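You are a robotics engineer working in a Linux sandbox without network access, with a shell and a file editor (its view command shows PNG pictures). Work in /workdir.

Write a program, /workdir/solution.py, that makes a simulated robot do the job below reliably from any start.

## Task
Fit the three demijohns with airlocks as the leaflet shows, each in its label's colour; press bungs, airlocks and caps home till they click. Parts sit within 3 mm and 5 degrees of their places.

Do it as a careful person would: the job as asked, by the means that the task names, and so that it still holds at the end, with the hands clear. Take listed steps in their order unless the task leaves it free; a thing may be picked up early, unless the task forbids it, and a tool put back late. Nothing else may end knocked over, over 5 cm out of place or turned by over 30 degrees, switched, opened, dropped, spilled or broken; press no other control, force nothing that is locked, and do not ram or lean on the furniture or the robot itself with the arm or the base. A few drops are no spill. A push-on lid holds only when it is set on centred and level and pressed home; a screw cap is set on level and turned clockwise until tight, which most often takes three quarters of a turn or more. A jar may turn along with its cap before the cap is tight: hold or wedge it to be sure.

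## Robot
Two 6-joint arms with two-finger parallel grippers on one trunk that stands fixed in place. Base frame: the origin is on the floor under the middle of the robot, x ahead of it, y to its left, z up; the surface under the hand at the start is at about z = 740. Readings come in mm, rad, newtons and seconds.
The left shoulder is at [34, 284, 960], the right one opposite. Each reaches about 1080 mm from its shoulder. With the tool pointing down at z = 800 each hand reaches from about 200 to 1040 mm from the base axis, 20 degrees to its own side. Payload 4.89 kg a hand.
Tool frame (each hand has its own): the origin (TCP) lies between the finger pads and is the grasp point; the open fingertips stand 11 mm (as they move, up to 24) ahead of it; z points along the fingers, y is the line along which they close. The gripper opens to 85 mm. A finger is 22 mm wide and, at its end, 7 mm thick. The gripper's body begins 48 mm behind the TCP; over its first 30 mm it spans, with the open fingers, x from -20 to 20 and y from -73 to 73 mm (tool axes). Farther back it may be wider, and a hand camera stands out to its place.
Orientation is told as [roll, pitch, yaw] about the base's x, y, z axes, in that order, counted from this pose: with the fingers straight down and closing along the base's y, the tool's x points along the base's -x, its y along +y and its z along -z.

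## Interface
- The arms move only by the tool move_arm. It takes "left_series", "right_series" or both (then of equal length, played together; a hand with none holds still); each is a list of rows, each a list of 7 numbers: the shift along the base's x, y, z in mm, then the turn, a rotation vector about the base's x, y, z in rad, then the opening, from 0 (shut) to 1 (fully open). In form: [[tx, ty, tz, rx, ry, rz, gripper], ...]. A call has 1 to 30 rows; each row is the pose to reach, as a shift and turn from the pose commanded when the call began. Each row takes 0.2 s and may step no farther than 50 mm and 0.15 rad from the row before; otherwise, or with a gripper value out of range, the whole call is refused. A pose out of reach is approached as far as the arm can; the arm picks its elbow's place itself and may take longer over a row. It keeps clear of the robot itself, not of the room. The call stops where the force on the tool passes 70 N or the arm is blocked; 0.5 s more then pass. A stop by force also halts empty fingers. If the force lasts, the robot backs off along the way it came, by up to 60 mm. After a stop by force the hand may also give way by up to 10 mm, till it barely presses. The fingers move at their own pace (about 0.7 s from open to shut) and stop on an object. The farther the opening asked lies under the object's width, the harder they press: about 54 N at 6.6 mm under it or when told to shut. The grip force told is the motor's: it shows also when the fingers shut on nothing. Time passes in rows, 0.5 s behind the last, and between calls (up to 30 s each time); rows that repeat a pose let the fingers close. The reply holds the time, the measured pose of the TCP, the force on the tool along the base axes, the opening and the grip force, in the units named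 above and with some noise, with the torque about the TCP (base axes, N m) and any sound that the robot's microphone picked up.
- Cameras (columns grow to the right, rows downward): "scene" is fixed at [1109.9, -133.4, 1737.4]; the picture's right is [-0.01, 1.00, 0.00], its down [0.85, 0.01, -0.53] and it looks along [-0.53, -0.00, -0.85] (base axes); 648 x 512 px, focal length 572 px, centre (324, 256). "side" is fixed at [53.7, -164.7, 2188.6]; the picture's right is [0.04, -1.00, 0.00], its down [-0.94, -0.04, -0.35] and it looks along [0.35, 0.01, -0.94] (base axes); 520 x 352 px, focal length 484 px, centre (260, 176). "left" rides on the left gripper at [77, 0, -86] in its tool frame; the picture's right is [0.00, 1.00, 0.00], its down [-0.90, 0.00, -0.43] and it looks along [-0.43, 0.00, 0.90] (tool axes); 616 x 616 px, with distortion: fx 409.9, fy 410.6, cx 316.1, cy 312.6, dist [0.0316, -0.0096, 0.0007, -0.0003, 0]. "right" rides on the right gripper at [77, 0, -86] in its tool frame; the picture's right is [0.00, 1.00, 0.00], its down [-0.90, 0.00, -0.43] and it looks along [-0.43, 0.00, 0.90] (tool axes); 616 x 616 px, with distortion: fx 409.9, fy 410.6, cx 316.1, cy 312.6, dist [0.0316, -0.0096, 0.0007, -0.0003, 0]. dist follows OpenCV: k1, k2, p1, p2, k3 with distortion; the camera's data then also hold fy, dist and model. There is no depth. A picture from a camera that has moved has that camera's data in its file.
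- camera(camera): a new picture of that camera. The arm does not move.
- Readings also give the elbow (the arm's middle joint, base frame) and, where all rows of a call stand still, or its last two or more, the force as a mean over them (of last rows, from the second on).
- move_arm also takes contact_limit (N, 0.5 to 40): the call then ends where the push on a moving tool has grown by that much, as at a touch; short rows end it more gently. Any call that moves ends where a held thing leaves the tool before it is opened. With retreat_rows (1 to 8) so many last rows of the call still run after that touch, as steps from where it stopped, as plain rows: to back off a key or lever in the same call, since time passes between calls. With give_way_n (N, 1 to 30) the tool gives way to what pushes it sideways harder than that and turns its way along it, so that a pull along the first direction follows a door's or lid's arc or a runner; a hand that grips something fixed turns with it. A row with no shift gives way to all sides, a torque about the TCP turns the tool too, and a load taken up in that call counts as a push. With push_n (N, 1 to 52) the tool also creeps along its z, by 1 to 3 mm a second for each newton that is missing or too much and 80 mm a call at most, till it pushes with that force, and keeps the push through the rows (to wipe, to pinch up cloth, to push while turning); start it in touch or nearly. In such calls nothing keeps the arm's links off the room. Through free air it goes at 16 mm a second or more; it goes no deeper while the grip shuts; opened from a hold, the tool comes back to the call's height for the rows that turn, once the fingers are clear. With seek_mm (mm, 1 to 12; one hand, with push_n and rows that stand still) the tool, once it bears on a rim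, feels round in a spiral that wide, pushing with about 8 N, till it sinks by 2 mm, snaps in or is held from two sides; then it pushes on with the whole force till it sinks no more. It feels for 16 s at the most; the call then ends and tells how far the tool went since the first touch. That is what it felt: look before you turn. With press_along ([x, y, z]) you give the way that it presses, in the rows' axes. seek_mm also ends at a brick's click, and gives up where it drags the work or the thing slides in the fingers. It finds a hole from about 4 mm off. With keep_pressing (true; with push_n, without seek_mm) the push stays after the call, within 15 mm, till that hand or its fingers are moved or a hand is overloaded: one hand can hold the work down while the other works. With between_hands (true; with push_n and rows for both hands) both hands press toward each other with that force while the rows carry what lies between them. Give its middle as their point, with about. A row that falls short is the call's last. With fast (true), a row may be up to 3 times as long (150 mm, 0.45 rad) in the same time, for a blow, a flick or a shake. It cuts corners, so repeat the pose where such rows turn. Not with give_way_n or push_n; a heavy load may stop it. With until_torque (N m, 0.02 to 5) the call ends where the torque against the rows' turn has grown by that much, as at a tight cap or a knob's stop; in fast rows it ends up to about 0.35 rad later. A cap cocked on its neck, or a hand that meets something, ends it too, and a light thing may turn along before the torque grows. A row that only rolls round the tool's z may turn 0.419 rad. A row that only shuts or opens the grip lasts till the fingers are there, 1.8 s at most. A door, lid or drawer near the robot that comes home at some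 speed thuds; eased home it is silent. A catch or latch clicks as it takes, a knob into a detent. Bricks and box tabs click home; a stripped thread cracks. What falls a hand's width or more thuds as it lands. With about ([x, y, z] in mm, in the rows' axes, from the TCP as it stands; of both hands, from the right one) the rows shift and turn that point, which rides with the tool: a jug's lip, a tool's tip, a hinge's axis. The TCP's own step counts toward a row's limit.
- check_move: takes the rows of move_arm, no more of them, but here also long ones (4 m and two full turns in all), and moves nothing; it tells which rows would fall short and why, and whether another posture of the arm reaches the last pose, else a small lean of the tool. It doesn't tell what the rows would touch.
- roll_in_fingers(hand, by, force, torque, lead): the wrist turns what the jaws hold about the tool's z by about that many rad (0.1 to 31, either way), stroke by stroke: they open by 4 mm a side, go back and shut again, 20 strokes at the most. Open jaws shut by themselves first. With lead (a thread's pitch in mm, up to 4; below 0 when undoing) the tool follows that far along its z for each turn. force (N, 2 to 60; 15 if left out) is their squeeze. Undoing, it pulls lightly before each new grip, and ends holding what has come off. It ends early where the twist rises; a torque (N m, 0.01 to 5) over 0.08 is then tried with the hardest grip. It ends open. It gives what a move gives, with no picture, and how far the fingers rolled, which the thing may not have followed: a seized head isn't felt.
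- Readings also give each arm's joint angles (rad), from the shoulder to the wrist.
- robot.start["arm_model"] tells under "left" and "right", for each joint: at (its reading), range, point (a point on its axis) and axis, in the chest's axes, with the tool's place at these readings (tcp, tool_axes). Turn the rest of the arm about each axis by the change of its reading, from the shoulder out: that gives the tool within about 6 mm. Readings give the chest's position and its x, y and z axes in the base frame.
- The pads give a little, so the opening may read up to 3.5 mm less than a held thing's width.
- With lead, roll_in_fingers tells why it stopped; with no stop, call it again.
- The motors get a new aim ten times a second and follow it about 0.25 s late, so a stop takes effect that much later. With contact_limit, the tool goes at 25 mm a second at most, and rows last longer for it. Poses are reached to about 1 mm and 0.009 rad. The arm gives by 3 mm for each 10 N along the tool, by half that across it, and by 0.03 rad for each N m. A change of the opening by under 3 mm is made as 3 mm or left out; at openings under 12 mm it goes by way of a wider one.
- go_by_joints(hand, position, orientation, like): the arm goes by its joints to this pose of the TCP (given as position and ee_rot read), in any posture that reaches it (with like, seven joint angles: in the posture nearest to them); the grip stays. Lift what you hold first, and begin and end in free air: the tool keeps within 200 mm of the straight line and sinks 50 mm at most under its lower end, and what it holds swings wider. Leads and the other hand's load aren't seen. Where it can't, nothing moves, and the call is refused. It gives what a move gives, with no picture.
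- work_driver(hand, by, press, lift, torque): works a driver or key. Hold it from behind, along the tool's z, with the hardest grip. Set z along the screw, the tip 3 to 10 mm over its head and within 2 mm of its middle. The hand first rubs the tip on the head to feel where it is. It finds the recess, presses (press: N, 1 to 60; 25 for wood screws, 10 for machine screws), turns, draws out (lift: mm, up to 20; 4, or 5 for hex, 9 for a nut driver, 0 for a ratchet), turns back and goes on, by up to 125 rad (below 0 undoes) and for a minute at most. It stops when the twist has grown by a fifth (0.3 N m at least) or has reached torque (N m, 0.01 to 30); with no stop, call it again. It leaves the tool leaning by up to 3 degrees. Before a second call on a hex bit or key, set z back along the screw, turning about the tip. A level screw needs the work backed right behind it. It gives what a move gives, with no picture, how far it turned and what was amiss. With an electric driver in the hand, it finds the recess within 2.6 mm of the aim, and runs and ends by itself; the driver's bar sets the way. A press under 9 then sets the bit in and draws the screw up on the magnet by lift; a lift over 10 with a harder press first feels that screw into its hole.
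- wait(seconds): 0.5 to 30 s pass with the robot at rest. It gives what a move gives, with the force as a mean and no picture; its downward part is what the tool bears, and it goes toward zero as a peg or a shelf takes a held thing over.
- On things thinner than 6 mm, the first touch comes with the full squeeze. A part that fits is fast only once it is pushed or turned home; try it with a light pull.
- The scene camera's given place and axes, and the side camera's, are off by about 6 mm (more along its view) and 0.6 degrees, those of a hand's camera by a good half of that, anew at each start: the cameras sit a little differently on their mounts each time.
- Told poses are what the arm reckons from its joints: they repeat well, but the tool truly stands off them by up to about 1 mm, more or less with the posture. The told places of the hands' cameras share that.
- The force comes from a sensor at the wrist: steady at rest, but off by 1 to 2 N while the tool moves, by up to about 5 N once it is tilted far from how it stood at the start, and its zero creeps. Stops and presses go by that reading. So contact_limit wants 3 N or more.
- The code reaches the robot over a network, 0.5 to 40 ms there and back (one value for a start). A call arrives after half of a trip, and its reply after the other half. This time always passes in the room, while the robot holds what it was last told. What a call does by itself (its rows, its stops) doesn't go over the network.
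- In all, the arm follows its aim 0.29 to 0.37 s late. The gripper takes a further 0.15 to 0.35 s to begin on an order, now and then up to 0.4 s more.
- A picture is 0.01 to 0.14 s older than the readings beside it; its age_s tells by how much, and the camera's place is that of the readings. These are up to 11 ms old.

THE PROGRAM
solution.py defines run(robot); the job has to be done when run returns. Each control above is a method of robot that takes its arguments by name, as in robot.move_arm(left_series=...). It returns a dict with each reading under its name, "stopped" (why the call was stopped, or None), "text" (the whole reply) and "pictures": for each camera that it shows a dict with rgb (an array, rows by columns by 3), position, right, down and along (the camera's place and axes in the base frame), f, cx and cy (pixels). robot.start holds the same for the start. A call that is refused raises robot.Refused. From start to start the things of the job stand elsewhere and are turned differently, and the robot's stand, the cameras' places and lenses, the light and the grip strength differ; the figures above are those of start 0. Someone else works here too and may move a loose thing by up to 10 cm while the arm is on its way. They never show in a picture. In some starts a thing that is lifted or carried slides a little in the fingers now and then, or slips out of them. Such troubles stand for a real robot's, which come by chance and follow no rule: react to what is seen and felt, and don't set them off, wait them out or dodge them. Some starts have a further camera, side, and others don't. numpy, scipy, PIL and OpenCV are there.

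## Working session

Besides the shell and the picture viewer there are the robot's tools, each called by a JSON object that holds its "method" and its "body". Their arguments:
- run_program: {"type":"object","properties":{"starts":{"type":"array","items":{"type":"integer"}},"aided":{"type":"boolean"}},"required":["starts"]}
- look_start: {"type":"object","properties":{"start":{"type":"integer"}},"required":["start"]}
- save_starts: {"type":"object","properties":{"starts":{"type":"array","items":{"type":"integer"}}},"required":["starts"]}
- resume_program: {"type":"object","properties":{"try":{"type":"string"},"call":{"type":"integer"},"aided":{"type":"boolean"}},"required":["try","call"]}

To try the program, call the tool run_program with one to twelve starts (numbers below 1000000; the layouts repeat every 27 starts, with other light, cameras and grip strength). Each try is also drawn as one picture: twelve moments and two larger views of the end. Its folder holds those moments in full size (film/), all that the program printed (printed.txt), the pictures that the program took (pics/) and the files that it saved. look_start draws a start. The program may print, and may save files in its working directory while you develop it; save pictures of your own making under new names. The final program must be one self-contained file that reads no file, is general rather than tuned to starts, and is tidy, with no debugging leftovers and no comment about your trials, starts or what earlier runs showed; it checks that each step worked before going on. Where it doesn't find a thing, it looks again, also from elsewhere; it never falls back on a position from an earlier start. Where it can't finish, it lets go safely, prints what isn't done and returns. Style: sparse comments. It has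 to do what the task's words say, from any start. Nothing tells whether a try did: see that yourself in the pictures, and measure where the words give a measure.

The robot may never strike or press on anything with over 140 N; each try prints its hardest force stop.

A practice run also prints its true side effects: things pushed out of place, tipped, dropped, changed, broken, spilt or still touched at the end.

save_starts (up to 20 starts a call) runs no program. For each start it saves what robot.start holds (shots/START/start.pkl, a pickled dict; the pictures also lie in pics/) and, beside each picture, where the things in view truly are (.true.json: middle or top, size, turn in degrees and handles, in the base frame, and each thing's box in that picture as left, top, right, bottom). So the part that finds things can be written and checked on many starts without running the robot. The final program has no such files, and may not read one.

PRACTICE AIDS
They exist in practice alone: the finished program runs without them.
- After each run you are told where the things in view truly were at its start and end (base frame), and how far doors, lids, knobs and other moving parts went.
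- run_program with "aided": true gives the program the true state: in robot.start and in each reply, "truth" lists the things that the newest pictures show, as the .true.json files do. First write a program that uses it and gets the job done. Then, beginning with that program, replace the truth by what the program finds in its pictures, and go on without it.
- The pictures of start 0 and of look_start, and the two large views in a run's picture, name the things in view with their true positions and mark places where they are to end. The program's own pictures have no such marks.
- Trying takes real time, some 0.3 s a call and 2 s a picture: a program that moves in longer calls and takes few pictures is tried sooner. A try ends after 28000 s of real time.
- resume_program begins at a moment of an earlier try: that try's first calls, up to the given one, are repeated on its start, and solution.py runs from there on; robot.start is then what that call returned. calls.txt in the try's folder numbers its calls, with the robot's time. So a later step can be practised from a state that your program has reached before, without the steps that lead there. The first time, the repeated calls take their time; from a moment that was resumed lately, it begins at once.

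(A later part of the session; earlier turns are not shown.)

```bash
cd /workdir && wc -l src/*.py && cat src/a_model.py
```

```text
  426 src/a_model.py
  418 src/b_vision.py
  100 src/c_hand.py
  403 src/d_scene.py
  532 src/e_job.py
   83 src/z_dev.py
 1962 total
"""Fits three demijohns with collar, bung, airlock, bell float and dust cap.

Lengths are in mm, angles in rad and places in the base frame, unless said otherwise.
"""
import itertools
import re
from collections import Counter
from contextlib import suppress
from copy import copy
from dataclasses import dataclass, replace
from functools import cached_property, lru_cache
from typing import NamedTuple

import cv2
import numpy as np
from scipy import ndimage
from scipy.optimize import least_squares
from scipy.sparse.csgraph import dijkstra
from scipy.spatial.transform import Rotation

X, Y, Z = np.eye(3)
DOWN = np.diag([-1.0, 1.0, -1.0])
TABLE = 740.0
WIDEST, PRESSING = 85.0, 24.0    # openings of the gripper
COLOURS = ('red', 'yellow', 'blue')


class Setback(Exception):
    """A step did not work out and has to be tried afresh."""


class Astray(Setback):
    """The stand seems not to be where it was."""


class Blocked(Setback):
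    """There is no free grasp of a part."""


class Awkward(Setback):
    """The part lies in the fingers so that it can't be fitted."""


# ---------------------------------------------------------------- geometry

def norm(v):
    return np.linalg.norm(v, axis=-1)


def unit(v):
    return v / np.maximum(norm(v), 1e-9)[..., None]


def turn(vector):
    return Rotation.from_rotvec(vector).as_matrix()


def heading(angle):
    return np.array([np.cos(angle), np.sin(angle), 0.0])


def bearing(v):
    return np.arctan2(v[1], v[0])


def crosswise(axis):
    a = unit(np.cross(axis, X if abs(axis[0]) < 0.7 else Y))
    return a, np.cross(axis, a)


def angle_between(a, b):
    return np.arccos(np.clip(a @ b, -1, 1))


def turn_between(a, b):
    """Rotation vectors that take the axes a to the axes b."""
    return Rotation.from_matrix(b @ np.swapaxes(a, -1, -2)).as_rotvec()


def table_grid(xs, ys):
    return np.stack([*np.meshgrid(xs, ys, indexing='ij'), np.full((len(xs), len(ys)), TABLE)], -1)


def slab(start, ray, low, high):
    ray = np.where(abs(ray) < 1e-9, 1e-9, ray)
    a, b = (low - start) / ray, (high - start) / ray
    return np.minimum(a, b), np.maximum(a, b)


def circle(centre, axis, radius, step=2.0):
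    """Points and tangents."""
    angle = np.linspace(0, 2 * np.pi, max(12, int(2 * np.pi * radius / step)), endpoint=False)
    a, b = crosswise(axis)
    radial = np.outer(np.cos(angle), a) + np.outer(np.sin(angle), b)
    return centre + radius * radial, np.cross(axis, radial)


def line(a, b, step=2.0):
    """Points and tangents."""
    count = max(1, int(norm(b - a) / step))
    return (a + np.outer((np.arange(count) + 0.5) / count, b - a), np.tile(unit(b - a), (count, 1)))


def joined(curves):
    return tuple(np.concatenate(column) for column in zip(*curves))


class Tube(NamedTuple):
    foot: np.ndarray
    axis: np.ndarray
    length: float
    outer: float
    inner: float = 0.0

    def ends(self, radius):
        ring = circle(self.foot, self.axis, radius, radius / 4)[0]
        return ring, ring + self.length * self.axis

    def corners(self):
        return np.concatenate(self.ends(self.outer))

    def distance(self, points):
        d = points - self.foot
        along = d @ self.axis
        radial = norm(d - along[..., None] * self.axis) - self.outer
        axial = np.maximum(-along, along - self.length)
        return (np.hypot(np.maximum(radial, 0), np.maximum(axial, 0))
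                + np.minimum(np.maximum(radial, axial), 0))

    def hides(self, points, eye, skin=0.3):
        start, ray = points - self.foot, eye - points
        height, rise = start @ self.axis, ray @ self.axis
        a, b = start - np.outer(height, self.axis), ray - np.outer(rise, self.axis)
        first, last = np.clip(slab(height, rise, skin, self.length - skin), 0, 1)
        nearest = np.clip(-(a * b).sum(-1) / ((b * b).sum(-1) + 1e-9), first, last)
        least, *ends = (norm(a + t[:, None] * b) for t in (nearest, first, last))
        return (first < last) & (least < self.outer - skin) & (np.maximum(*ends) > self.inner + skin)

    def flanks(self, eye):
        """The two straight lines of the outline."""
        flat = eye - self.foot - self.axis * ((eye - self.foot) @ self.axis)
        if norm(flat) < 1.2 * self.outer:
            return []
        cos, u = self.outer / norm(flat), unit(flat)
        feet = [self.foot + self.outer * (cos * u + s * np.sqrt(1 - cos ** 2) * np.cross(self.axis, u))
                for s in (-1, 1)]
        return [line(foot, foot + self.length * self.axis) for foot in feet]


class Box(NamedTuple):
    centre: np.ndarray
    axes: np.ndarray
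    half: np.ndarray

    def lattice(self, step):
        grids = [np.linspace(-h, h, int(np.ceil(2 * h / step)) + 1) for h in self.half]
        return self.centre + np.array(list(itertools.product(*grids))) @ self.axes.T

    def corners(self):
        return self.lattice(1e4)

    def distance(self, points):
        d = abs((points - self.centre) @ self.axes) - self.half
        return norm(np.maximum(d, 0)) + np.minimum(d.max(-1), 0)

    def hides(self, points, eye, skin=0.3):
        first, last = slab((points - self.centre) @ self.axes, (eye - points) @ self.axes,
                           skin - self.half, self.half - skin)
        return np.maximum(first.max(-1), 0) < np.minimum(last.min(-1), 1)


def hidden(points, eye, solids):
    result = np.zeros(len(points), bool)
    for solid in solids:
        result |= solid.hides(points, eye)
    return result


# ---------------------------------------------------------------- the things of the job

class Kind(NamedTuple):
    tubes: tuple    # (outer radius, inner radius, from, to), counted from the foot
    rims: tuple     # (radius, height) of the edges that show
    radius: float
    length: float
    seat: float     # height of the foot over the table once fitted
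    mouth: float    # height of the foot over the table where it begins to engage
    entered: float  # how far above its seat it may be pushed without feeling round first
    proud: float    # how far above its seat it may be let go
    depth: float    # how far below its top the fingers may reach while it is fitted
    squeeze: float  # how far under its width the fingers are told to close
    push: float     # N, while it is held; 0 for a part that does not click


KINDS = {
    'collar': Kind(((27, 21.5, 0, 12),), ((27, 0), (27, 12), (21.5, 0), (21.5, 12)),
                   27, 12, 152, 174, 0, 4, 10.5, 5, 0),
    'bung': Kind(((14, 6, 0, 14), (19, 6, 14, 28)), ((19, 13.5), (19, 28), (6.7, 28), (12.5, 0)),
                 19, 28, 160, 174, 11.5, 9, 13, 8, 20),
    'airlock': Kind(((5.2, 0, 0, 20), (19, 0, 20, 32), (19, 16, 32, 64), (5, 0, 32, 68)),
                    ((19, 20), (19, 32), (19, 64), (16, 64)), 19, 68, 168, 188, 14, 4, 36, 8, 50),
    'float': Kind(((11.2, 0, 0, 29.7), (10, 0, 29.7, 31)), ((11.2, 0), (11.2, 29.7), (10, 31)),
                  11, 31, 208, 236, 0, 9, 8, 4, 0),
    'cap': Kind(((23, 0, 0, 19), (21, 0, 19, 21)), ((23, 0), (23, 19), (21, 21)),
                23, 21, 225, 232, 9, 3.5, 17, 9, 45),
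}
STEPS = tuple(KINDS)


@dataclass(frozen=True, eq=False)
class Part:
    kind: str
    colour: str
    centre: np.ndarray
    axis: np.ndarray    # from its foot to its top
    score: float = 1.0

    def __str__(self):
        return f'{self.colour} {self.kind}'

    @property
    def shape(self):
        return KINDS[self.kind]

    @property
    def lying(self):
        return bool(abs(self.axis[2]) < 0.7)

    @property
    def upset(self):
        """Airlocks are laid out on their sides, the other parts upright."""
        return not self.lying if self.kind == 'airlock' else bool(self.axis[2] < 0.7)

    def at(self, height):
        return self.centre + (height - self.shape.length / 2) * self.axis

    def moved(self, shift, spin, pivot):
        R = turn(spin)
        return replace(self, centre=pivot + R @ (self.centre - pivot) + shift, axis=R @ self.axis)

    def seen_from(self, place, axes):
        return replace(self, centre=(self.centre - place) @ axes, axis=self.axis @ axes)

    def carried_to(self, place, axes):
        return replace(self, centre=place + axes @ self.centre, axis=axes @ self.axis)

    def solids(self):
        return [Tube(self.at(low), self.axis, high - low, outer, inner)
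                for outer, inner, low, high in self.shape.tubes]

    def edges(self, eye):
        rims = [circle(self.at(height), self.axis, radius, min(2.0, radius / 8))
                for radius, height in self.shape.rims]
        return joined(rims + [f for tube in self.solids()[:3] for f in tube.flanks(eye)])


def resting(kind, colour, spot, axis):
    """A part that rests on the table with its middle over the spot."""
    part = Part(kind, colour, np.array([spot[0], spot[1], TABLE]), axis)
    lowest = min(min(tube.foot[2], tube.foot[2] + tube.length * axis[2])
                 - tube.outer * np.hypot(axis[0], axis[1]) for tube in part.solids())
    return replace(part, centre=part.centre + Z * (TABLE - lowest))


@dataclass(frozen=True, eq=False)
class Stand:
    centre: np.ndarray
    yaw: float          # the row of demijohns runs along the y of this heading
    colours: tuple
    fitted: frozenset = frozenset()    # (colour, kind)
    focus: str = ''     # the one demijohn whose edges count

    SPACING = 120.0
    BOARD = np.array([60.0, 185.0, 5.0])
    BELLY = ((55, 10, 100), (53, 100, 110), (49, 110, 120), (44, 120, 129), (36, 129, 142))
    NECK = ((28, 0, 142, 152), (19, 15, 152, 174))

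    @property
    def axes(self):
        return turn(Z * self.yaw)

    @property
    def top(self):
        return TABLE + max([174] + [KINDS[k].seat + KINDS[k].length for _, k in self.fitted])

    def jar(self, colour):
        return self.centre + self.axes[:, 1] * self.SPACING * (self.colours.index(colour) - 1)

    def seat(self, kind, colour):
        shape = KINDS[kind]
        return Part(kind, 'white' if kind == 'float' else colour,
                    self.jar(colour) + Z * (shape.seat + shape.length / 2), Z)

    def hull(self, margin=0.0):
        height = (self.top - TABLE) / 2
        return Box(self.centre + Z * height, self.axes, np.append(self.BOARD[:2] + margin, height))

    def with_parts(self, parts):
        return replace(self, fitted=self.fitted | set(parts))

    def without(self, kind, colour):
        return replace(self, fitted=self.fitted - {(colour, kind)})

    def moved(self, shift, spin, pivot):
        return replace(self, centre=pivot + turn(spin) @ (self.centre - pivot) + shift,
                       yaw=self.yaw + spin[2])

    def neck(self, colour):
        return [Tube(self.jar(colour) + Z * low, Z, high - low, outer, inner)
                for outer, inner, low, high in self.NECK]

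    def solids(self):
        solids = [Box(self.centre + Z * self.BOARD[2], self.axes, self.BOARD)]
        solids += [Box(self.centre + self.axes @ [0, y, 40], self.axes, np.array([35.0, 5, 30]))
                   for y in self.SPACING * (np.arange(4) - 1.5)]
        for colour in self.colours:
            solids += [Tube(self.jar(colour) + Z * low, Z, high - low, radius)
                       for radius, low, high in self.BELLY] + self.neck(colour)
        return solids + [s for colour, kind in self.fitted for s in self.seat(kind, colour).solids()]

    def edges(self, eye):
        corners = [self.centre + self.axes @ (self.BOARD * [x, y, 2])
                   for x, y in ((-1, -1), (1, -1), (1, 1), (-1, 1))]
        curves = [] if self.focus else [line(corners[i - 1], corners[i], 5.0) for i in range(4)]
        for colour in [self.focus] if self.focus else self.colours:
            rims = [(19, 174), (15, 174)] * ((colour, 'bung') not in self.fitted)
            rims += [(28, 152)] * ((colour, 'collar') not in self.fitted)
            curves += [circle(self.jar(colour) + Z * height, Z, radius) for radius, height in rims]
            curves += [f for tube in self.neck(colour) for f in tube.flanks(eye)]
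            curves += [self.seat(kind, colour).edges(eye) for kind in ('bung', 'airlock', 'cap')
                       if (colour, kind) in self.fitted]
        return joined(curves)


# ---------------------------------------------------------------- the robot's shape

def fingertip(opening):
    """How far the fingertips stand ahead of the TCP."""
    return np.sqrt(57.5 ** 2 - (opening / 2 - 5.7) ** 2) - 33.0


def gripper_boxes(opening):
    """In the tool frame: the two pads, the other links, and the camera with its fittings."""
    h, tip = opening / 2, fingertip(opening)
    knee, crank = (h + 25, tip - 50), (58 + 0.07 * opening, -63 - 0.29 * opening)
    bars = [((h + 3.5, tip), (h + 3.5, tip - 38), 3.5, 11), ((h + 9.5, tip - 6), (h + 9.5, tip - 44), 3.5, 10),
            ((h + 2, tip - 43), (h + 30, tip - 51), 7, 15), (knee, crank, 7, 12),
            ((h + 7, tip - 44), (13, -78), 7, 20), ((0, -60), (30, -60), 12, 20)]
    boxes = []
    for (a, b, thick, wide), side in itertools.product(bars, (1, -1)):
        a, b = np.array([0, side * a[0], a[1]]), np.array([0, side * b[0], b[1]])
        along = unit(b - a)
        boxes.append(Box((a + b) / 2, np.stack([X, np.cross(along, X), along], 1),
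                         np.array([wide, thick, norm(b - a) / 2])))
    return boxes + [Box(np.array([-44.0, 0, -104]), np.eye(3), np.array([13.0, 18, 22])),
                    Box(np.array([81.0, 0, -98]), turn(-Y * 0.44), np.array([14.0, 18, 13]))]


@lru_cache(maxsize=64)
def gripper_points(opening, step):
    """Points in the fingertips, and in the rest of the gripper."""
    clouds = [box.lattice(step) for box in gripper_boxes(opening)]
    return np.concatenate(clouds[:4]), np.concatenate(clouds[4:])


class Kinematics:
    """Closed-form model of one arm, elbow up.

    A posture is (heading, shoulder, elbow, wrist rise, wrist side tilt, tool roll).
    """

    def __init__(self, model, chest):
        point, axis = np.array(model['point']), np.array(model['axis'])
        lateral = axis[1]
        self.base = point[0] + chest
        self.upper = norm(np.cross(point[3] - point[1], lateral))
        self.fore = norm(np.cross(point[4] - point[3], lateral))
        self.offset = (point[5] - point[0]) @ lateral
        self.upper_offset = (point[1] - point[0]) @ lateral
        self.wrist = abs((point[6] - point[5]) @ axis[5])
        self.tool = abs((np.array(model['tcp']) - point[5]) @ axis[6])
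        self.limit = np.array(model['range'])[:, 1]

    def inverse(self, place, axes):
        """Postures for poses, and whether each is comfortably within reach."""
        z = axes[..., 2]
        d = place - self.tool * z - self.base
        flat = np.maximum(np.hypot(d[..., 0], d[..., 1]), abs(self.offset))
        head = np.arctan2(d[..., 1], d[..., 0]) - np.arcsin(self.offset / flat)
        u = np.stack([np.cos(head), np.sin(head), 0 * head], -1)
        n = np.cross(Z, u)
        a = unit(np.cross(z, n))
        rise = np.arctan2(a[..., 2], (a * u).sum(-1))
        side = np.arcsin(np.clip((z * n).sum(-1), -1, 1))
        roll = np.arctan2((axes[..., 1] * a).sum(-1), -(axes[..., 0] * a).sum(-1))
        e = d - self.wrist * a
        out, up = (e * u).sum(-1), e[..., 2]
        bend = (out ** 2 + up ** 2 - self.upper ** 2 - self.fore ** 2) / (2 * self.upper * self.fore)
        elbow = np.arccos(np.clip(bend, -1, 1))
        shoulder = np.arctan2(out, up) - np.arctan2(self.fore * np.sin(elbow),
                                                    self.upper + self.fore * np.cos(elbow))
        ok = ((abs(head) < 1.6) & (shoulder > -0.7) & (shoulder < self.limit[1] - 0.1)
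              & (elbow > 0.28) & (elbow < self.limit[3] - 0.25) & (flat > abs(self.offset) + 90)
              & (shoulder + elbow + rise < self.limit[4] - 0.2) & (rise > -1.0) & (rise < 1.85)
              & (abs(side) < 1.0) & (abs(roll) < self.limit[6] - 0.06))
        return np.stack([head, shoulder, elbow, rise, side, roll], -1), ok

    def forward(self, posture):
        """Tool place, tool axes, and the centres and radii of balls that fill the arm."""
        head, shoulder, elbow, rise, side, roll = (v[..., None] for v in np.moveaxis(posture, -1, 0))
        u = np.cos(head) * X + np.sin(head) * Y
        n = np.cross(Z, u)
        knee = self.base + self.upper * (np.sin(shoulder) * u + np.cos(shoulder) * Z)
        wrist1 = knee + self.fore * (np.sin(shoulder + elbow) * u + np.cos(shoulder + elbow) * Z)
        a = np.cos(rise) * u + np.sin(rise) * Z
        wrist2 = wrist1 + self.offset * n
        wrist3 = wrist2 + self.wrist * a
        z = np.cos(side) * np.cross(n, a) + np.sin(side) * n
        x = np.sin(roll) * np.cross(a, z) - np.cos(roll) * a
        upper = self.upper_offset * n
        links = [(self.base + upper, knee + upper, 58, 10), (knee + upper, knee, 60, 4), (knee, wrist1, 43, 12),
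                 (wrist1 - 0.12 * self.offset * n, wrist2, 44, 5), (wrist2 - 12 * a, wrist3 + 8 * a, 44, 5),
                 (wrist3 - 20 * z, wrist3 + 132 * z, 41, 8)]
        balls = np.concatenate([np.linspace(p, q, count, axis=-2) for p, q, _, count in links], -2)
        radii = np.concatenate([[radius] * count for _, _, radius, count in links])
        return wrist3 + self.tool * z, np.stack([x, np.cross(z, x), z], -1), balls, radii
```

```bash
cd /workdir && cat src/b_vision.py
```

```text
# ---------------------------------------------------------------- vision

def disc(radius):
    return cv2.getStructuringElement(cv2.MORPH_ELLIPSE, (2 * int(radius) + 1,) * 2)


def morph(mask, operation, radius):
    return cv2.morphologyEx(mask.astype(np.uint8), operation, disc(radius)) > 0


def sample(image, pixels):
    return cv2.remap(image, pixels.astype(np.float32), None, cv2.INTER_LINEAR)


def fill_hull(canvas, pixels, value=1):
    hull = cv2.convexHull(np.clip(pixels * 16, -1e5, 1e5).round().astype(np.int32))
    cv2.fillConvexPoly(canvas, hull, value, shift=4)
    return canvas


def told_pose(data):
    u, _, v = np.linalg.svd(np.stack([data['right'], data['down'], data['along']], 1))
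    return np.array(data['position'], float), u @ v


def white_balance(rgb):
    """Gains that make the table grey."""
    smooth = cv2.GaussianBlur(rgb[:len(rgb) // 2].astype(np.float32), (0, 0), 3.0).reshape(-1, 3)
    value = smooth.max(1)
    dull = smooth[(value - smooth.min(1) < 0.25 * value) & (value < 190)]
    if len(dull) < 1000:
        return np.ones(3)
    ratio = np.median(dull / (dull.mean(1, keepdims=True) + 1e-3), axis=0)
    return 1 / ratio


class Picture:
    """A picture of a hand's camera, with the pose of that hand."""

    def __init__(self, data, hand, opening):
        self.data, self.hand, self.opening = data, hand, opening
        self.size = np.array(data['rgb'].shape[1::-1])
        self.focal = np.array([data['f'], data.get('fy', data['f'])])
        self.middle = np.array([data['cx'], data['cy']])
        self.lens = np.array(data.get('dist', np.zeros(5)), float)
        self.told = told_pose(data)
        self.tool_axes = self.told[1] @ hand.mount[1].T
        self.tool_place = self.told[0] - self.tool_axes @ hand.mount[0]
        self.correct(hand.correction)
        self.parts = []

    def afresh(self):
        """The same picture without what has been worked out from its pixels."""
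        picture = Picture(self.data, self.hand, self.opening)
        picture.parts = self.parts
        return picture

    def correct(self, correction):
        self.eye = self.told[0] + self.told[1] @ correction[:3]
        self.axes = self.told[1] @ turn(correction[3:])

    def project(self, points):
        local = (points - self.eye) @ self.axes
        flat = local[..., :2] / np.maximum(local[..., 2:], 1.0)
        x, y = np.moveaxis(flat, -1, 0)
        k1, k2, p1, p2, k3 = self.lens
        r2 = np.minimum(x * x + y * y, 1.5)
        skew = np.stack([2 * p1 * x * y + p2 * (r2 + 2 * x * x), p1 * (r2 + 2 * y * y) + 2 * p2 * x * y], -1)
        bent = flat * (1 + r2 * (k1 + r2 * (k2 + r2 * k3)))[..., None] + skew
        return np.where(local[..., 2:] > 1.0, bent * self.focal + self.middle, -1e3)

    def on_level(self, pixel, z):
        flat = cv2.undistortPoints(((pixel - self.middle) / self.focal)[None, None], np.eye(3), self.lens)
        ray = self.axes @ np.append(flat, 1)
        return self.eye + ray * (z - self.eye[2]) / min(ray[2], -1e-3)

    @cached_property
    def gripper(self):
        """The fingers as solids; the pads keep their faces, so that a held part shows."""
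        boxes = gripper_boxes(self.opening)[:-2]
        boxes[:2] = [Box(box.centre + 1.5 * Y * np.sign(box.centre[1]), box.axes, box.half + 1.5) for box in boxes[:2]]
        return [Box(self.tool_place + self.tool_axes @ box.centre, self.tool_axes @ box.axes, box.half)
                for box in boxes]

    def shows(self, points, solids, border=5):
        pixels = self.project(points)
        inside = ((pixels > border) & (pixels < self.size - 1 - border)).all(-1)
        inside[inside] = ~hidden(points[inside], self.eye, solids)
        return inside

    def silhouette(self, solids, margin=0):
        canvas = np.zeros(self.size[::-1], np.uint8)
        for solid in solids:
            corners = solid.corners()
            corners = corners[(corners - self.eye) @ self.axes[:, 2] > 15]
            if len(corners) > 2:
                fill_hull(canvas, self.project(corners))
        return morph(canvas, cv2.MORPH_DILATE, margin)

    def clear_of(self, solids):
        return ~(self.silhouette(self.gripper, 4) | self.silhouette(solids, 2))

    @cached_property
    def rgb(self):
        return (self.data['rgb'] * self.hand.balance).astype(np.float32)

    @cached_property
    def hsv(self):
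        smooth = cv2.GaussianBlur(self.rgb, (0, 0), 0.8)
        return cv2.split(cv2.cvtColor(smooth, cv2.COLOR_RGB2HSV))

    @cached_property
    def gradient(self):
        """Along columns and rows, for each colour, relative to the brightness."""
        smooth = cv2.GaussianBlur(self.rgb, (0, 0), 0.9)
        level = cv2.GaussianBlur(self.rgb.max(2), (0, 0), 8.0)[..., None] + 30
        return [cv2.Sobel(smooth, -1, dx, 1 - dx) / (8 * level) for dx in (1, 0)]

    @cached_property
    def table(self):
        """Bare table top: wide, smooth, grey and fairly dark."""
        smooth = cv2.GaussianBlur(self.rgb, (0, 0), 2.0)
        value = smooth.max(2)
        log = np.log(smooth.mean(2) + 20)
        slope = np.hypot(cv2.Sobel(log, -1, 1, 0), cv2.Sobel(log, -1, 0, 1)) / 8
        plain = (slope < 0.018) & (value - smooth.min(2) < 0.1 * value + 3) & (value < 200)
        labels, count = ndimage.label(morph(plain & self.clear_of([]), cv2.MORPH_OPEN, 5))
        if not count:
            return plain & False
        index = np.arange(1, count + 1)
        area, level = np.bincount(labels.ravel())[1:], ndimage.mean(value, labels, index)
        usual = level[np.argmax(area / level ** 2)]
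        return morph(np.isin(labels, index[(area > 600) & (level < 1.4 * usual)]), cv2.MORPH_DILATE, 3)

    @cached_property
    def masks(self):
        hue, saturation, value = self.hsv
        weight = cv2.resize(self.table.astype(np.float32), None, fx=0.125, fy=0.125, interpolation=cv2.INTER_AREA)
        small = cv2.resize(value * self.table, weight.shape[::-1], interpolation=cv2.INTER_AREA)
        ground = ((cv2.GaussianBlur(small, (0, 0), 4) + 0.1) / (cv2.GaussianBlur(weight, (0, 0), 4) + 1e-3))
        ground = cv2.resize(ground, tuple(self.size))
        lit = value * saturation > 16
        return {'red': lit & (saturation > 0.42) & ((hue < 16) | (hue > 345)),
                'yellow': lit & (saturation > 0.5) & (hue > 38) & (hue < 68),
                'blue': lit & (saturation > 0.35) & (hue > 200) & (hue < 238),
                'white': (saturation < 0.22) & (value > 1.25 * ground + 12),
                'wood': lit & (saturation > 0.18) & (saturation < 0.65) & (hue > 18) & (hue < 48)}


class Fit(NamedTuple):
    thing: object
    support: float    # share of the edges in view that the picture bears out
    count: int


def twist(shift=(0, 0, 0), spin=(0, 0, 0)):
    return np.concatenate([shift, spin]).astype(float)


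def edge_profiles(picture, points, tangents, reach):
    """Offsets across each edge, the strength of the picture's edges there, and the normals."""
    pixels = picture.project(points)
    along = unit(picture.project(points + 0.05 * tangents) - pixels)
    normals = along[:, ::-1] * [-1, 1]
    offsets = np.arange(-reach - 1, reach + 1.5, 1.0)
    places = pixels[:, None] + offsets[:, None] * normals[:, None]
    gx, gy = (sample(g, places) for g in picture.gradient)
    across, lengthwise = (norm(gx * v[:, :1, None] + gy * v[:, 1:, None]) for v in (normals, along))
    before, here, after = across[:, :-2], across[:, 1:-1], across[:, 2:]
    peak = (here >= before) & (here > after) & (here > 1.8 * lengthwise[:, 1:-1])
    strength = peak * here ** 2 / (here ** 2 + 0.025 ** 2)
    fine = 0.5 * (after - before) / np.maximum(2 * here - before - after, 1e-6)
    return offsets[1:-1] + np.clip(fine, -0.5, 0.5), strength, normals


def fit_edges(picture, thing, pivot, motions, others=(), search=True):
    """Moves a model till its edges lie on the picture's.

    motions are twists about the pivot; the search goes up to once each of them, either way.
    """
    motions = np.array(motions)
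    screens = picture.gripper + list(others)
    support, count = 0.0, 0
    for span in (1.0, 0.25) * search + (0, 0, 0):
        points, tangents = thing.edges(picture.eye)
        seen = picture.shows(points, screens + thing.solids())
        points, tangents, count = points[seen], tangents[seen], int(seen.sum())
        if count < 20:
            return Fit(thing, 0.0, count)
        flows = motions[:, None, :3] + np.cross(motions[:, None, 3:], points - pivot)
        flows = (picture.project(points + 0.01 * flows) - picture.project(points)) * 100
        reach = int(min(span * norm(flows).sum(0).max(), 70)) + 3
        offsets, strength, normals = edge_profiles(picture, points, tangents, reach)
        effect = (flows * normals).sum(-1).T
        rows = np.arange(count)
        if span:
            sweep = span * np.percentile(abs(effect), 90, axis=0)
            ticks = np.clip(np.ceil(sweep), 1, 11).astype(int)
            width = 1.0 + 1.5 * (sweep / ticks).max()
            tent = -(np.arange(-int(width), int(width) + 1) / width) ** 2
            score = ndimage.grey_dilation(strength, structure=tent[None], mode='constant')
            trials = np.array(list(itertools.product(*[np.linspace(-span, span, 2 * t + 1) for t in ticks])))
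            columns = np.clip((trials @ effect.T).round().astype(int) + reach, 0, 2 * reach)
            amount = trials[np.argmax(score[rows, columns].mean(1) - 0.01 * norm(trials))]
        else:
            best = np.argmax(strength / (1 + (offsets / 1.5) ** 2), axis=1)
            gap, trust = offsets[rows, best], strength[rows, best]
            amount = np.zeros(len(motions))
            for _ in range(5):
                weight = trust / (1 + ((gap - effect @ amount) / 0.8) ** 2)
                amount = np.linalg.solve((effect.T * weight) @ effect + 4 * np.eye(len(motions)),
                                         (effect.T * weight) @ gap)
            support = float(np.mean(trust * (abs(gap - effect @ amount) < 1.5)))
        move = amount @ motions
        thing = thing.moved(move[:3], move[3:], pivot)
    return Fit(thing, support, count)


def refine_resting(picture, part, others, reach=4.0):
    motions = [twist(X * reach), twist(Y * reach)] + [twist(spin=Z * 0.15)] * part.lying
    return fit_edges(picture, part, part.centre, motions, others)


def rest_poses(kinds, hints):
    """Groups of (kind, axis) in which parts can rest, likeliest first."""
    around = [heading(a) for a in np.arange(24) * np.pi / 12]
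    groups = [[(kind, Z) for kind in kinds if kind != 'airlock'] + hints,
              [('airlock', axis) for axis in around],
              [('airlock', -Z), ('bung', -Z)] + [(kind, axis) for kind in ('cap', 'float') for axis in around[:12]]
              + [('bung', unit(axis + Z * rise)) for axis in around for rise in (0, 0.42)]]
    return [[pose for pose in group if pose[0] in kinds] for group in groups]


def match_blob(picture, colour, spot, clear, poses):
    """The resting part whose silhouette best explains the colour round a spot."""
    view = unit(spot - picture.eye)
    frame = np.array(crosswise(view))
    span, size = 76, 46
    ticks = np.arange(-span, span + 1.0)
    pixels = picture.project(spot + np.stack(np.meshgrid(ticks, ticks), -1) @ frame)
    paint, bright, known = (sample(m.astype(np.float32), pixels)
                            for m in (picture.masks[colour] & clear, picture.masks['white'] & clear, clear))

    def flatten(points):
        rays = points - picture.eye
        return (rays * (norm(spot - picture.eye) / (rays @ view))[:, None]) @ frame.T + size

    def draw(points):
        canvas = fill_hull(np.zeros((2 * (2 * size + 1),) * 2, np.uint8), 2 * flatten(points) + 0.5)
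        return cv2.resize(canvas.astype(np.float32), None, fx=0.5, fy=0.5, interpolation=cv2.INTER_AREA)

    def overlap(image, template):
        return cv2.matchTemplate(image, template, cv2.TM_CCORR)

    best = Part('', colour, spot, Z, 0.0)
    for kind, axis in (pose for group in poses if best.score < 0.87 for pose in group):
        part = resting(kind, colour, spot, axis)
        tubes = part.solids()
        body = np.max([draw(t.corners()) for t in tubes[:2]], axis=0)
        if kind == 'collar':
            body -= np.min([draw(end) for end in tubes[0].ends(tubes[0].inner)], axis=0)
        rim = cv2.dilate(body, disc(7)) - cv2.dilate(body, disc(1))
        pale = 0 * body
        if kind == 'airlock':
            cup = draw(tubes[2].corners())
            rim, body, pale = rim * (1 - cup), body * (1 - cup * (axis @ view < 0)), 0.35 * cup * (1 - body)
        elif kind == 'float' and not part.lying:
            top = draw(tubes[0].ends(tubes[0].outer)[int(axis[2] > 0)])
            body, pale = top, 0.2 * (body - top)
        shown = overlap(known, body + pale)
        score = (overlap(paint, body) + overlap(bright, pale)) / (shown + overlap(paint, rim) + 1e-3)
        share = np.minimum(shown / (body + pale).sum(), overlap(known, rim) / (rim.sum() + 1e-3) + 0.1)
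        share = np.minimum(share, overlap(known, body) / (body.sum() + 1e-3))
        score *= 0.93 * share if part.upset else 0.5 + 0.5 * share
        row, column = np.unravel_index(score.argmax(), score.shape)
        if score[row, column] > best.score:
            ray = part.centre + (np.array([column, row]) - (span - size)) @ frame - picture.eye
            centre = picture.eye + ray * (part.centre[2] - picture.eye[2]) / ray[2]
            best = replace(part, centre=centre, score=float(score[row, column]))
    return best


def stands_on_table(picture, part, clear):
    _, saturation, _ = picture.hsv
    outline = picture.silhouette(part.solids())
    away = cv2.distanceTransform((~outline).astype(np.uint8), cv2.DIST_L2, 3)
    away *= norm(part.centre - picture.eye) / picture.focal[0]
    ring = (away > 4) & (away < 12) & clear
    grey = ring & (saturation < 0.25) & ~picture.masks['white']
    return grey.sum() > (0.7 if part.upset else 0.45) * ring.sum() and (picture.table & (away < 25)).any()


def find_parts(picture, screens, wanted, known):
    """The loose parts that a picture shows; wanted tells the kinds for each colour."""
    clear = picture.clear_of(screens)
    near_table = morph(picture.table, cv2.MORPH_DILATE, 14)
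    found = []
    for colour, kinds in wanted.items():
        mask = picture.masks[colour]
        if colour == 'white':
            clear = clear & ~picture.silhouette([s for part in found for s in part.solids()], 3)
        waiting = morph(mask & clear, cv2.MORPH_OPEN, 1)
        for _ in range(40):
            count, labels, stats, middles = cv2.connectedComponentsWithStats(waiting.astype(np.uint8))
            if count < 2:
                break
            blob = 1 + np.argmax(stats[1:, cv2.CC_STAT_AREA])
            spot = picture.on_level(middles[blob], TABLE + 15)
            distance = norm(spot - picture.eye)
            area = stats[blob, cv2.CC_STAT_AREA] * (distance / picture.focal[0]) ** 2
            used = labels == blob
            if 150 < area < 9000 and distance < 720 and spot[0] > 250 and (used & near_table).any():
                hints = [(p.kind, p.axis) for p in known
                         if p.colour == colour and p.axis[2] < 0.7 and norm(p.centre - spot) < 45]
                part = match_blob(picture, colour, spot, clear, rest_poses(kinds, hints))
                if part.score > 0.66:
                    part, support, _ = refine_resting(picture, part, screens)
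                    covered = picture.silhouette(part.solids(), 3)
                    if (support > 0.25 and (covered & used).sum() > 0.25 * used.sum()
                            and stands_on_table(picture, part, clear)):
                        found.append(part)
                        used, clear = covered, clear & ~(covered & mask)
            waiting &= ~used
    return found


def colour_share(picture, part, screens):
    """How much of a part's outline shows its colour; None where the picture can't tell."""
    points = part.edges(picture.eye)[0]
    points = points[~hidden(points, picture.eye, part.solids())]
    seen = picture.shows(points, picture.gripper + screens)
    if seen.mean() < 0.35:
        return None
    mask = morph(picture.masks[part.colour], cv2.MORPH_DILATE, 3).astype(np.float32)
    return float(sample(mask, picture.project(points[seen])[None]).mean())


def is_seated(picture, stand, kind, colour):
    """Whether the picture shows a part on its seat; a float's top is plain white, an empty cup is not."""
    seat = stand.seat(kind, colour)
    if kind != 'float':
        return (colour_share(picture, seat, stand.without(kind, colour).solids()) or 0) > 0.6
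    points = np.concatenate([circle(seat.at(seat.shape.length), Z, radius)[0] for radius in (3, 6)])
    low, high = np.percentile(sample(picture.rgb, picture.project(points)[None]).min(-1), (15, 85))
    return picture.shows(points, picture.gripper).all() and low > max(0.86 * high, 110)


def roughness(picture, part, screens):
    """How much relief the end that faces the camera shows; None where the picture can't tell."""
    outward = part.axis * np.sign((picture.eye - part.centre) @ part.axis)
    face = part.centre + outward * part.shape.length / 2
    ticks = np.linspace(-1, 1, 25)
    grid = np.stack(np.meshgrid(ticks, ticks), -1)
    points = face + 0.82 * part.shape.radius * grid @ np.array(crosswise(part.axis))
    inside = norm(grid) <= 1
    seen = picture.shows(points[inside], picture.gripper + screens)
    if not seen.all() or norm(face - picture.eye) > 420 or unit(picture.eye - face) @ outward < 0.3:
        return None
    shade = np.log(sample(cv2.GaussianBlur(picture.rgb.mean(2), (0, 0), 1.2), picture.project(points)) + 10)
    smooth = cv2.GaussianBlur(shade * inside, (0, 0), 2.5) / (cv2.GaussianBlur(1.0 * inside, (0, 0), 2.5) + 1e-6)
    return float(np.std((shade - smooth)[inside]))


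def track_stand(picture, stand, pivot, others=(), reach=5.0):
    return fit_edges(picture, stand, pivot, [twist(X * reach), twist(Y * reach), twist(spin=Z * reach / 200)], others)


def find_stand(pictures):
    """Looks for the three coloured bands in a row; gives a rough stand, or None."""
    step = 5.0
    spots = table_grid(np.arange(350, 1100, step), np.arange(-650, 550, step))
    evidence = {colour: np.zeros(spots.shape[:2], np.float32) for colour in COLOURS}
    for picture in pictures:
        facing = unit((picture.eye - spots) * [1, 1, 0])
        sideways = np.cross(Z, facing)
        layers = np.dstack([picture.masks[c] for c in COLOURS]).astype(np.float32)
        votes = 0
        for angle, (height, weight) in itertools.product(np.linspace(-0.9, 0.9, 7),
                                                         ((16, 1), (26, 1), (36, 1), (50, -1), (-8, -1))):
            radial = np.cos(angle) * facing + np.sin(angle) * sideways
            votes = votes + weight * sample(layers, picture.project(spots + 53 * radial + Z * height)) / 21
        for i, colour in enumerate(COLOURS):
            evidence[colour] = np.maximum(evidence[colour], votes[..., i])
    best = (0.25, None)
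    for yaw, colours in itertools.product(np.radians(np.arange(-60, 61, 2)), itertools.permutations(COLOURS)):
        offset = np.round(heading(yaw + np.pi / 2)[:2] * Stand.SPACING / step).astype(int)
        score = np.cbrt(np.prod([np.roll(evidence[c], (1 - i) * offset, (0, 1))
                                 for i, c in enumerate(colours)], axis=0))
        index = np.unravel_index(score.argmax(), score.shape)
        if score[index] > best[0]:
            best = (score[index], Stand(spots[index], yaw, colours))
    return best[1]


def calibrate(sightings):
    """The correction to a camera's told pose that makes its (picture, part) sightings agree."""
    anchors, rows = [], []
    for picture, part in sightings:
        top = part.at(part.shape.length)
        same = [i for i, (name, place) in enumerate(anchors) if name == str(part) and norm(place - top) < 25]
        if not same:
            anchors.append((str(part), top))
        rows.append((picture, same[0] if same else len(anchors) - 1, picture.project(top)))
    places = np.array([place for _, place in anchors])
    scale = np.array([1, 1, 1, 0.002, 0.002, 0.002])

    def misses(values):
        shifted = places + np.pad(values[6:].reshape(-1, 2), ((0, 0), (0, 1)))
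        for picture in {row[0] for row in rows}:
            picture.correct(values[:6] * scale)
        return np.concatenate([values[:6] * 0.05] + [p.project(shifted[i]) - pixel for p, i, pixel in rows])

    values = np.zeros(6 + 2 * len(anchors))
    for loss in ('soft_l1', 'cauchy'):
        values = least_squares(misses, values, loss=loss, f_scale=0.7).x
    return values[:6] * scale, float(np.median(abs(misses(values)[6:])))
```

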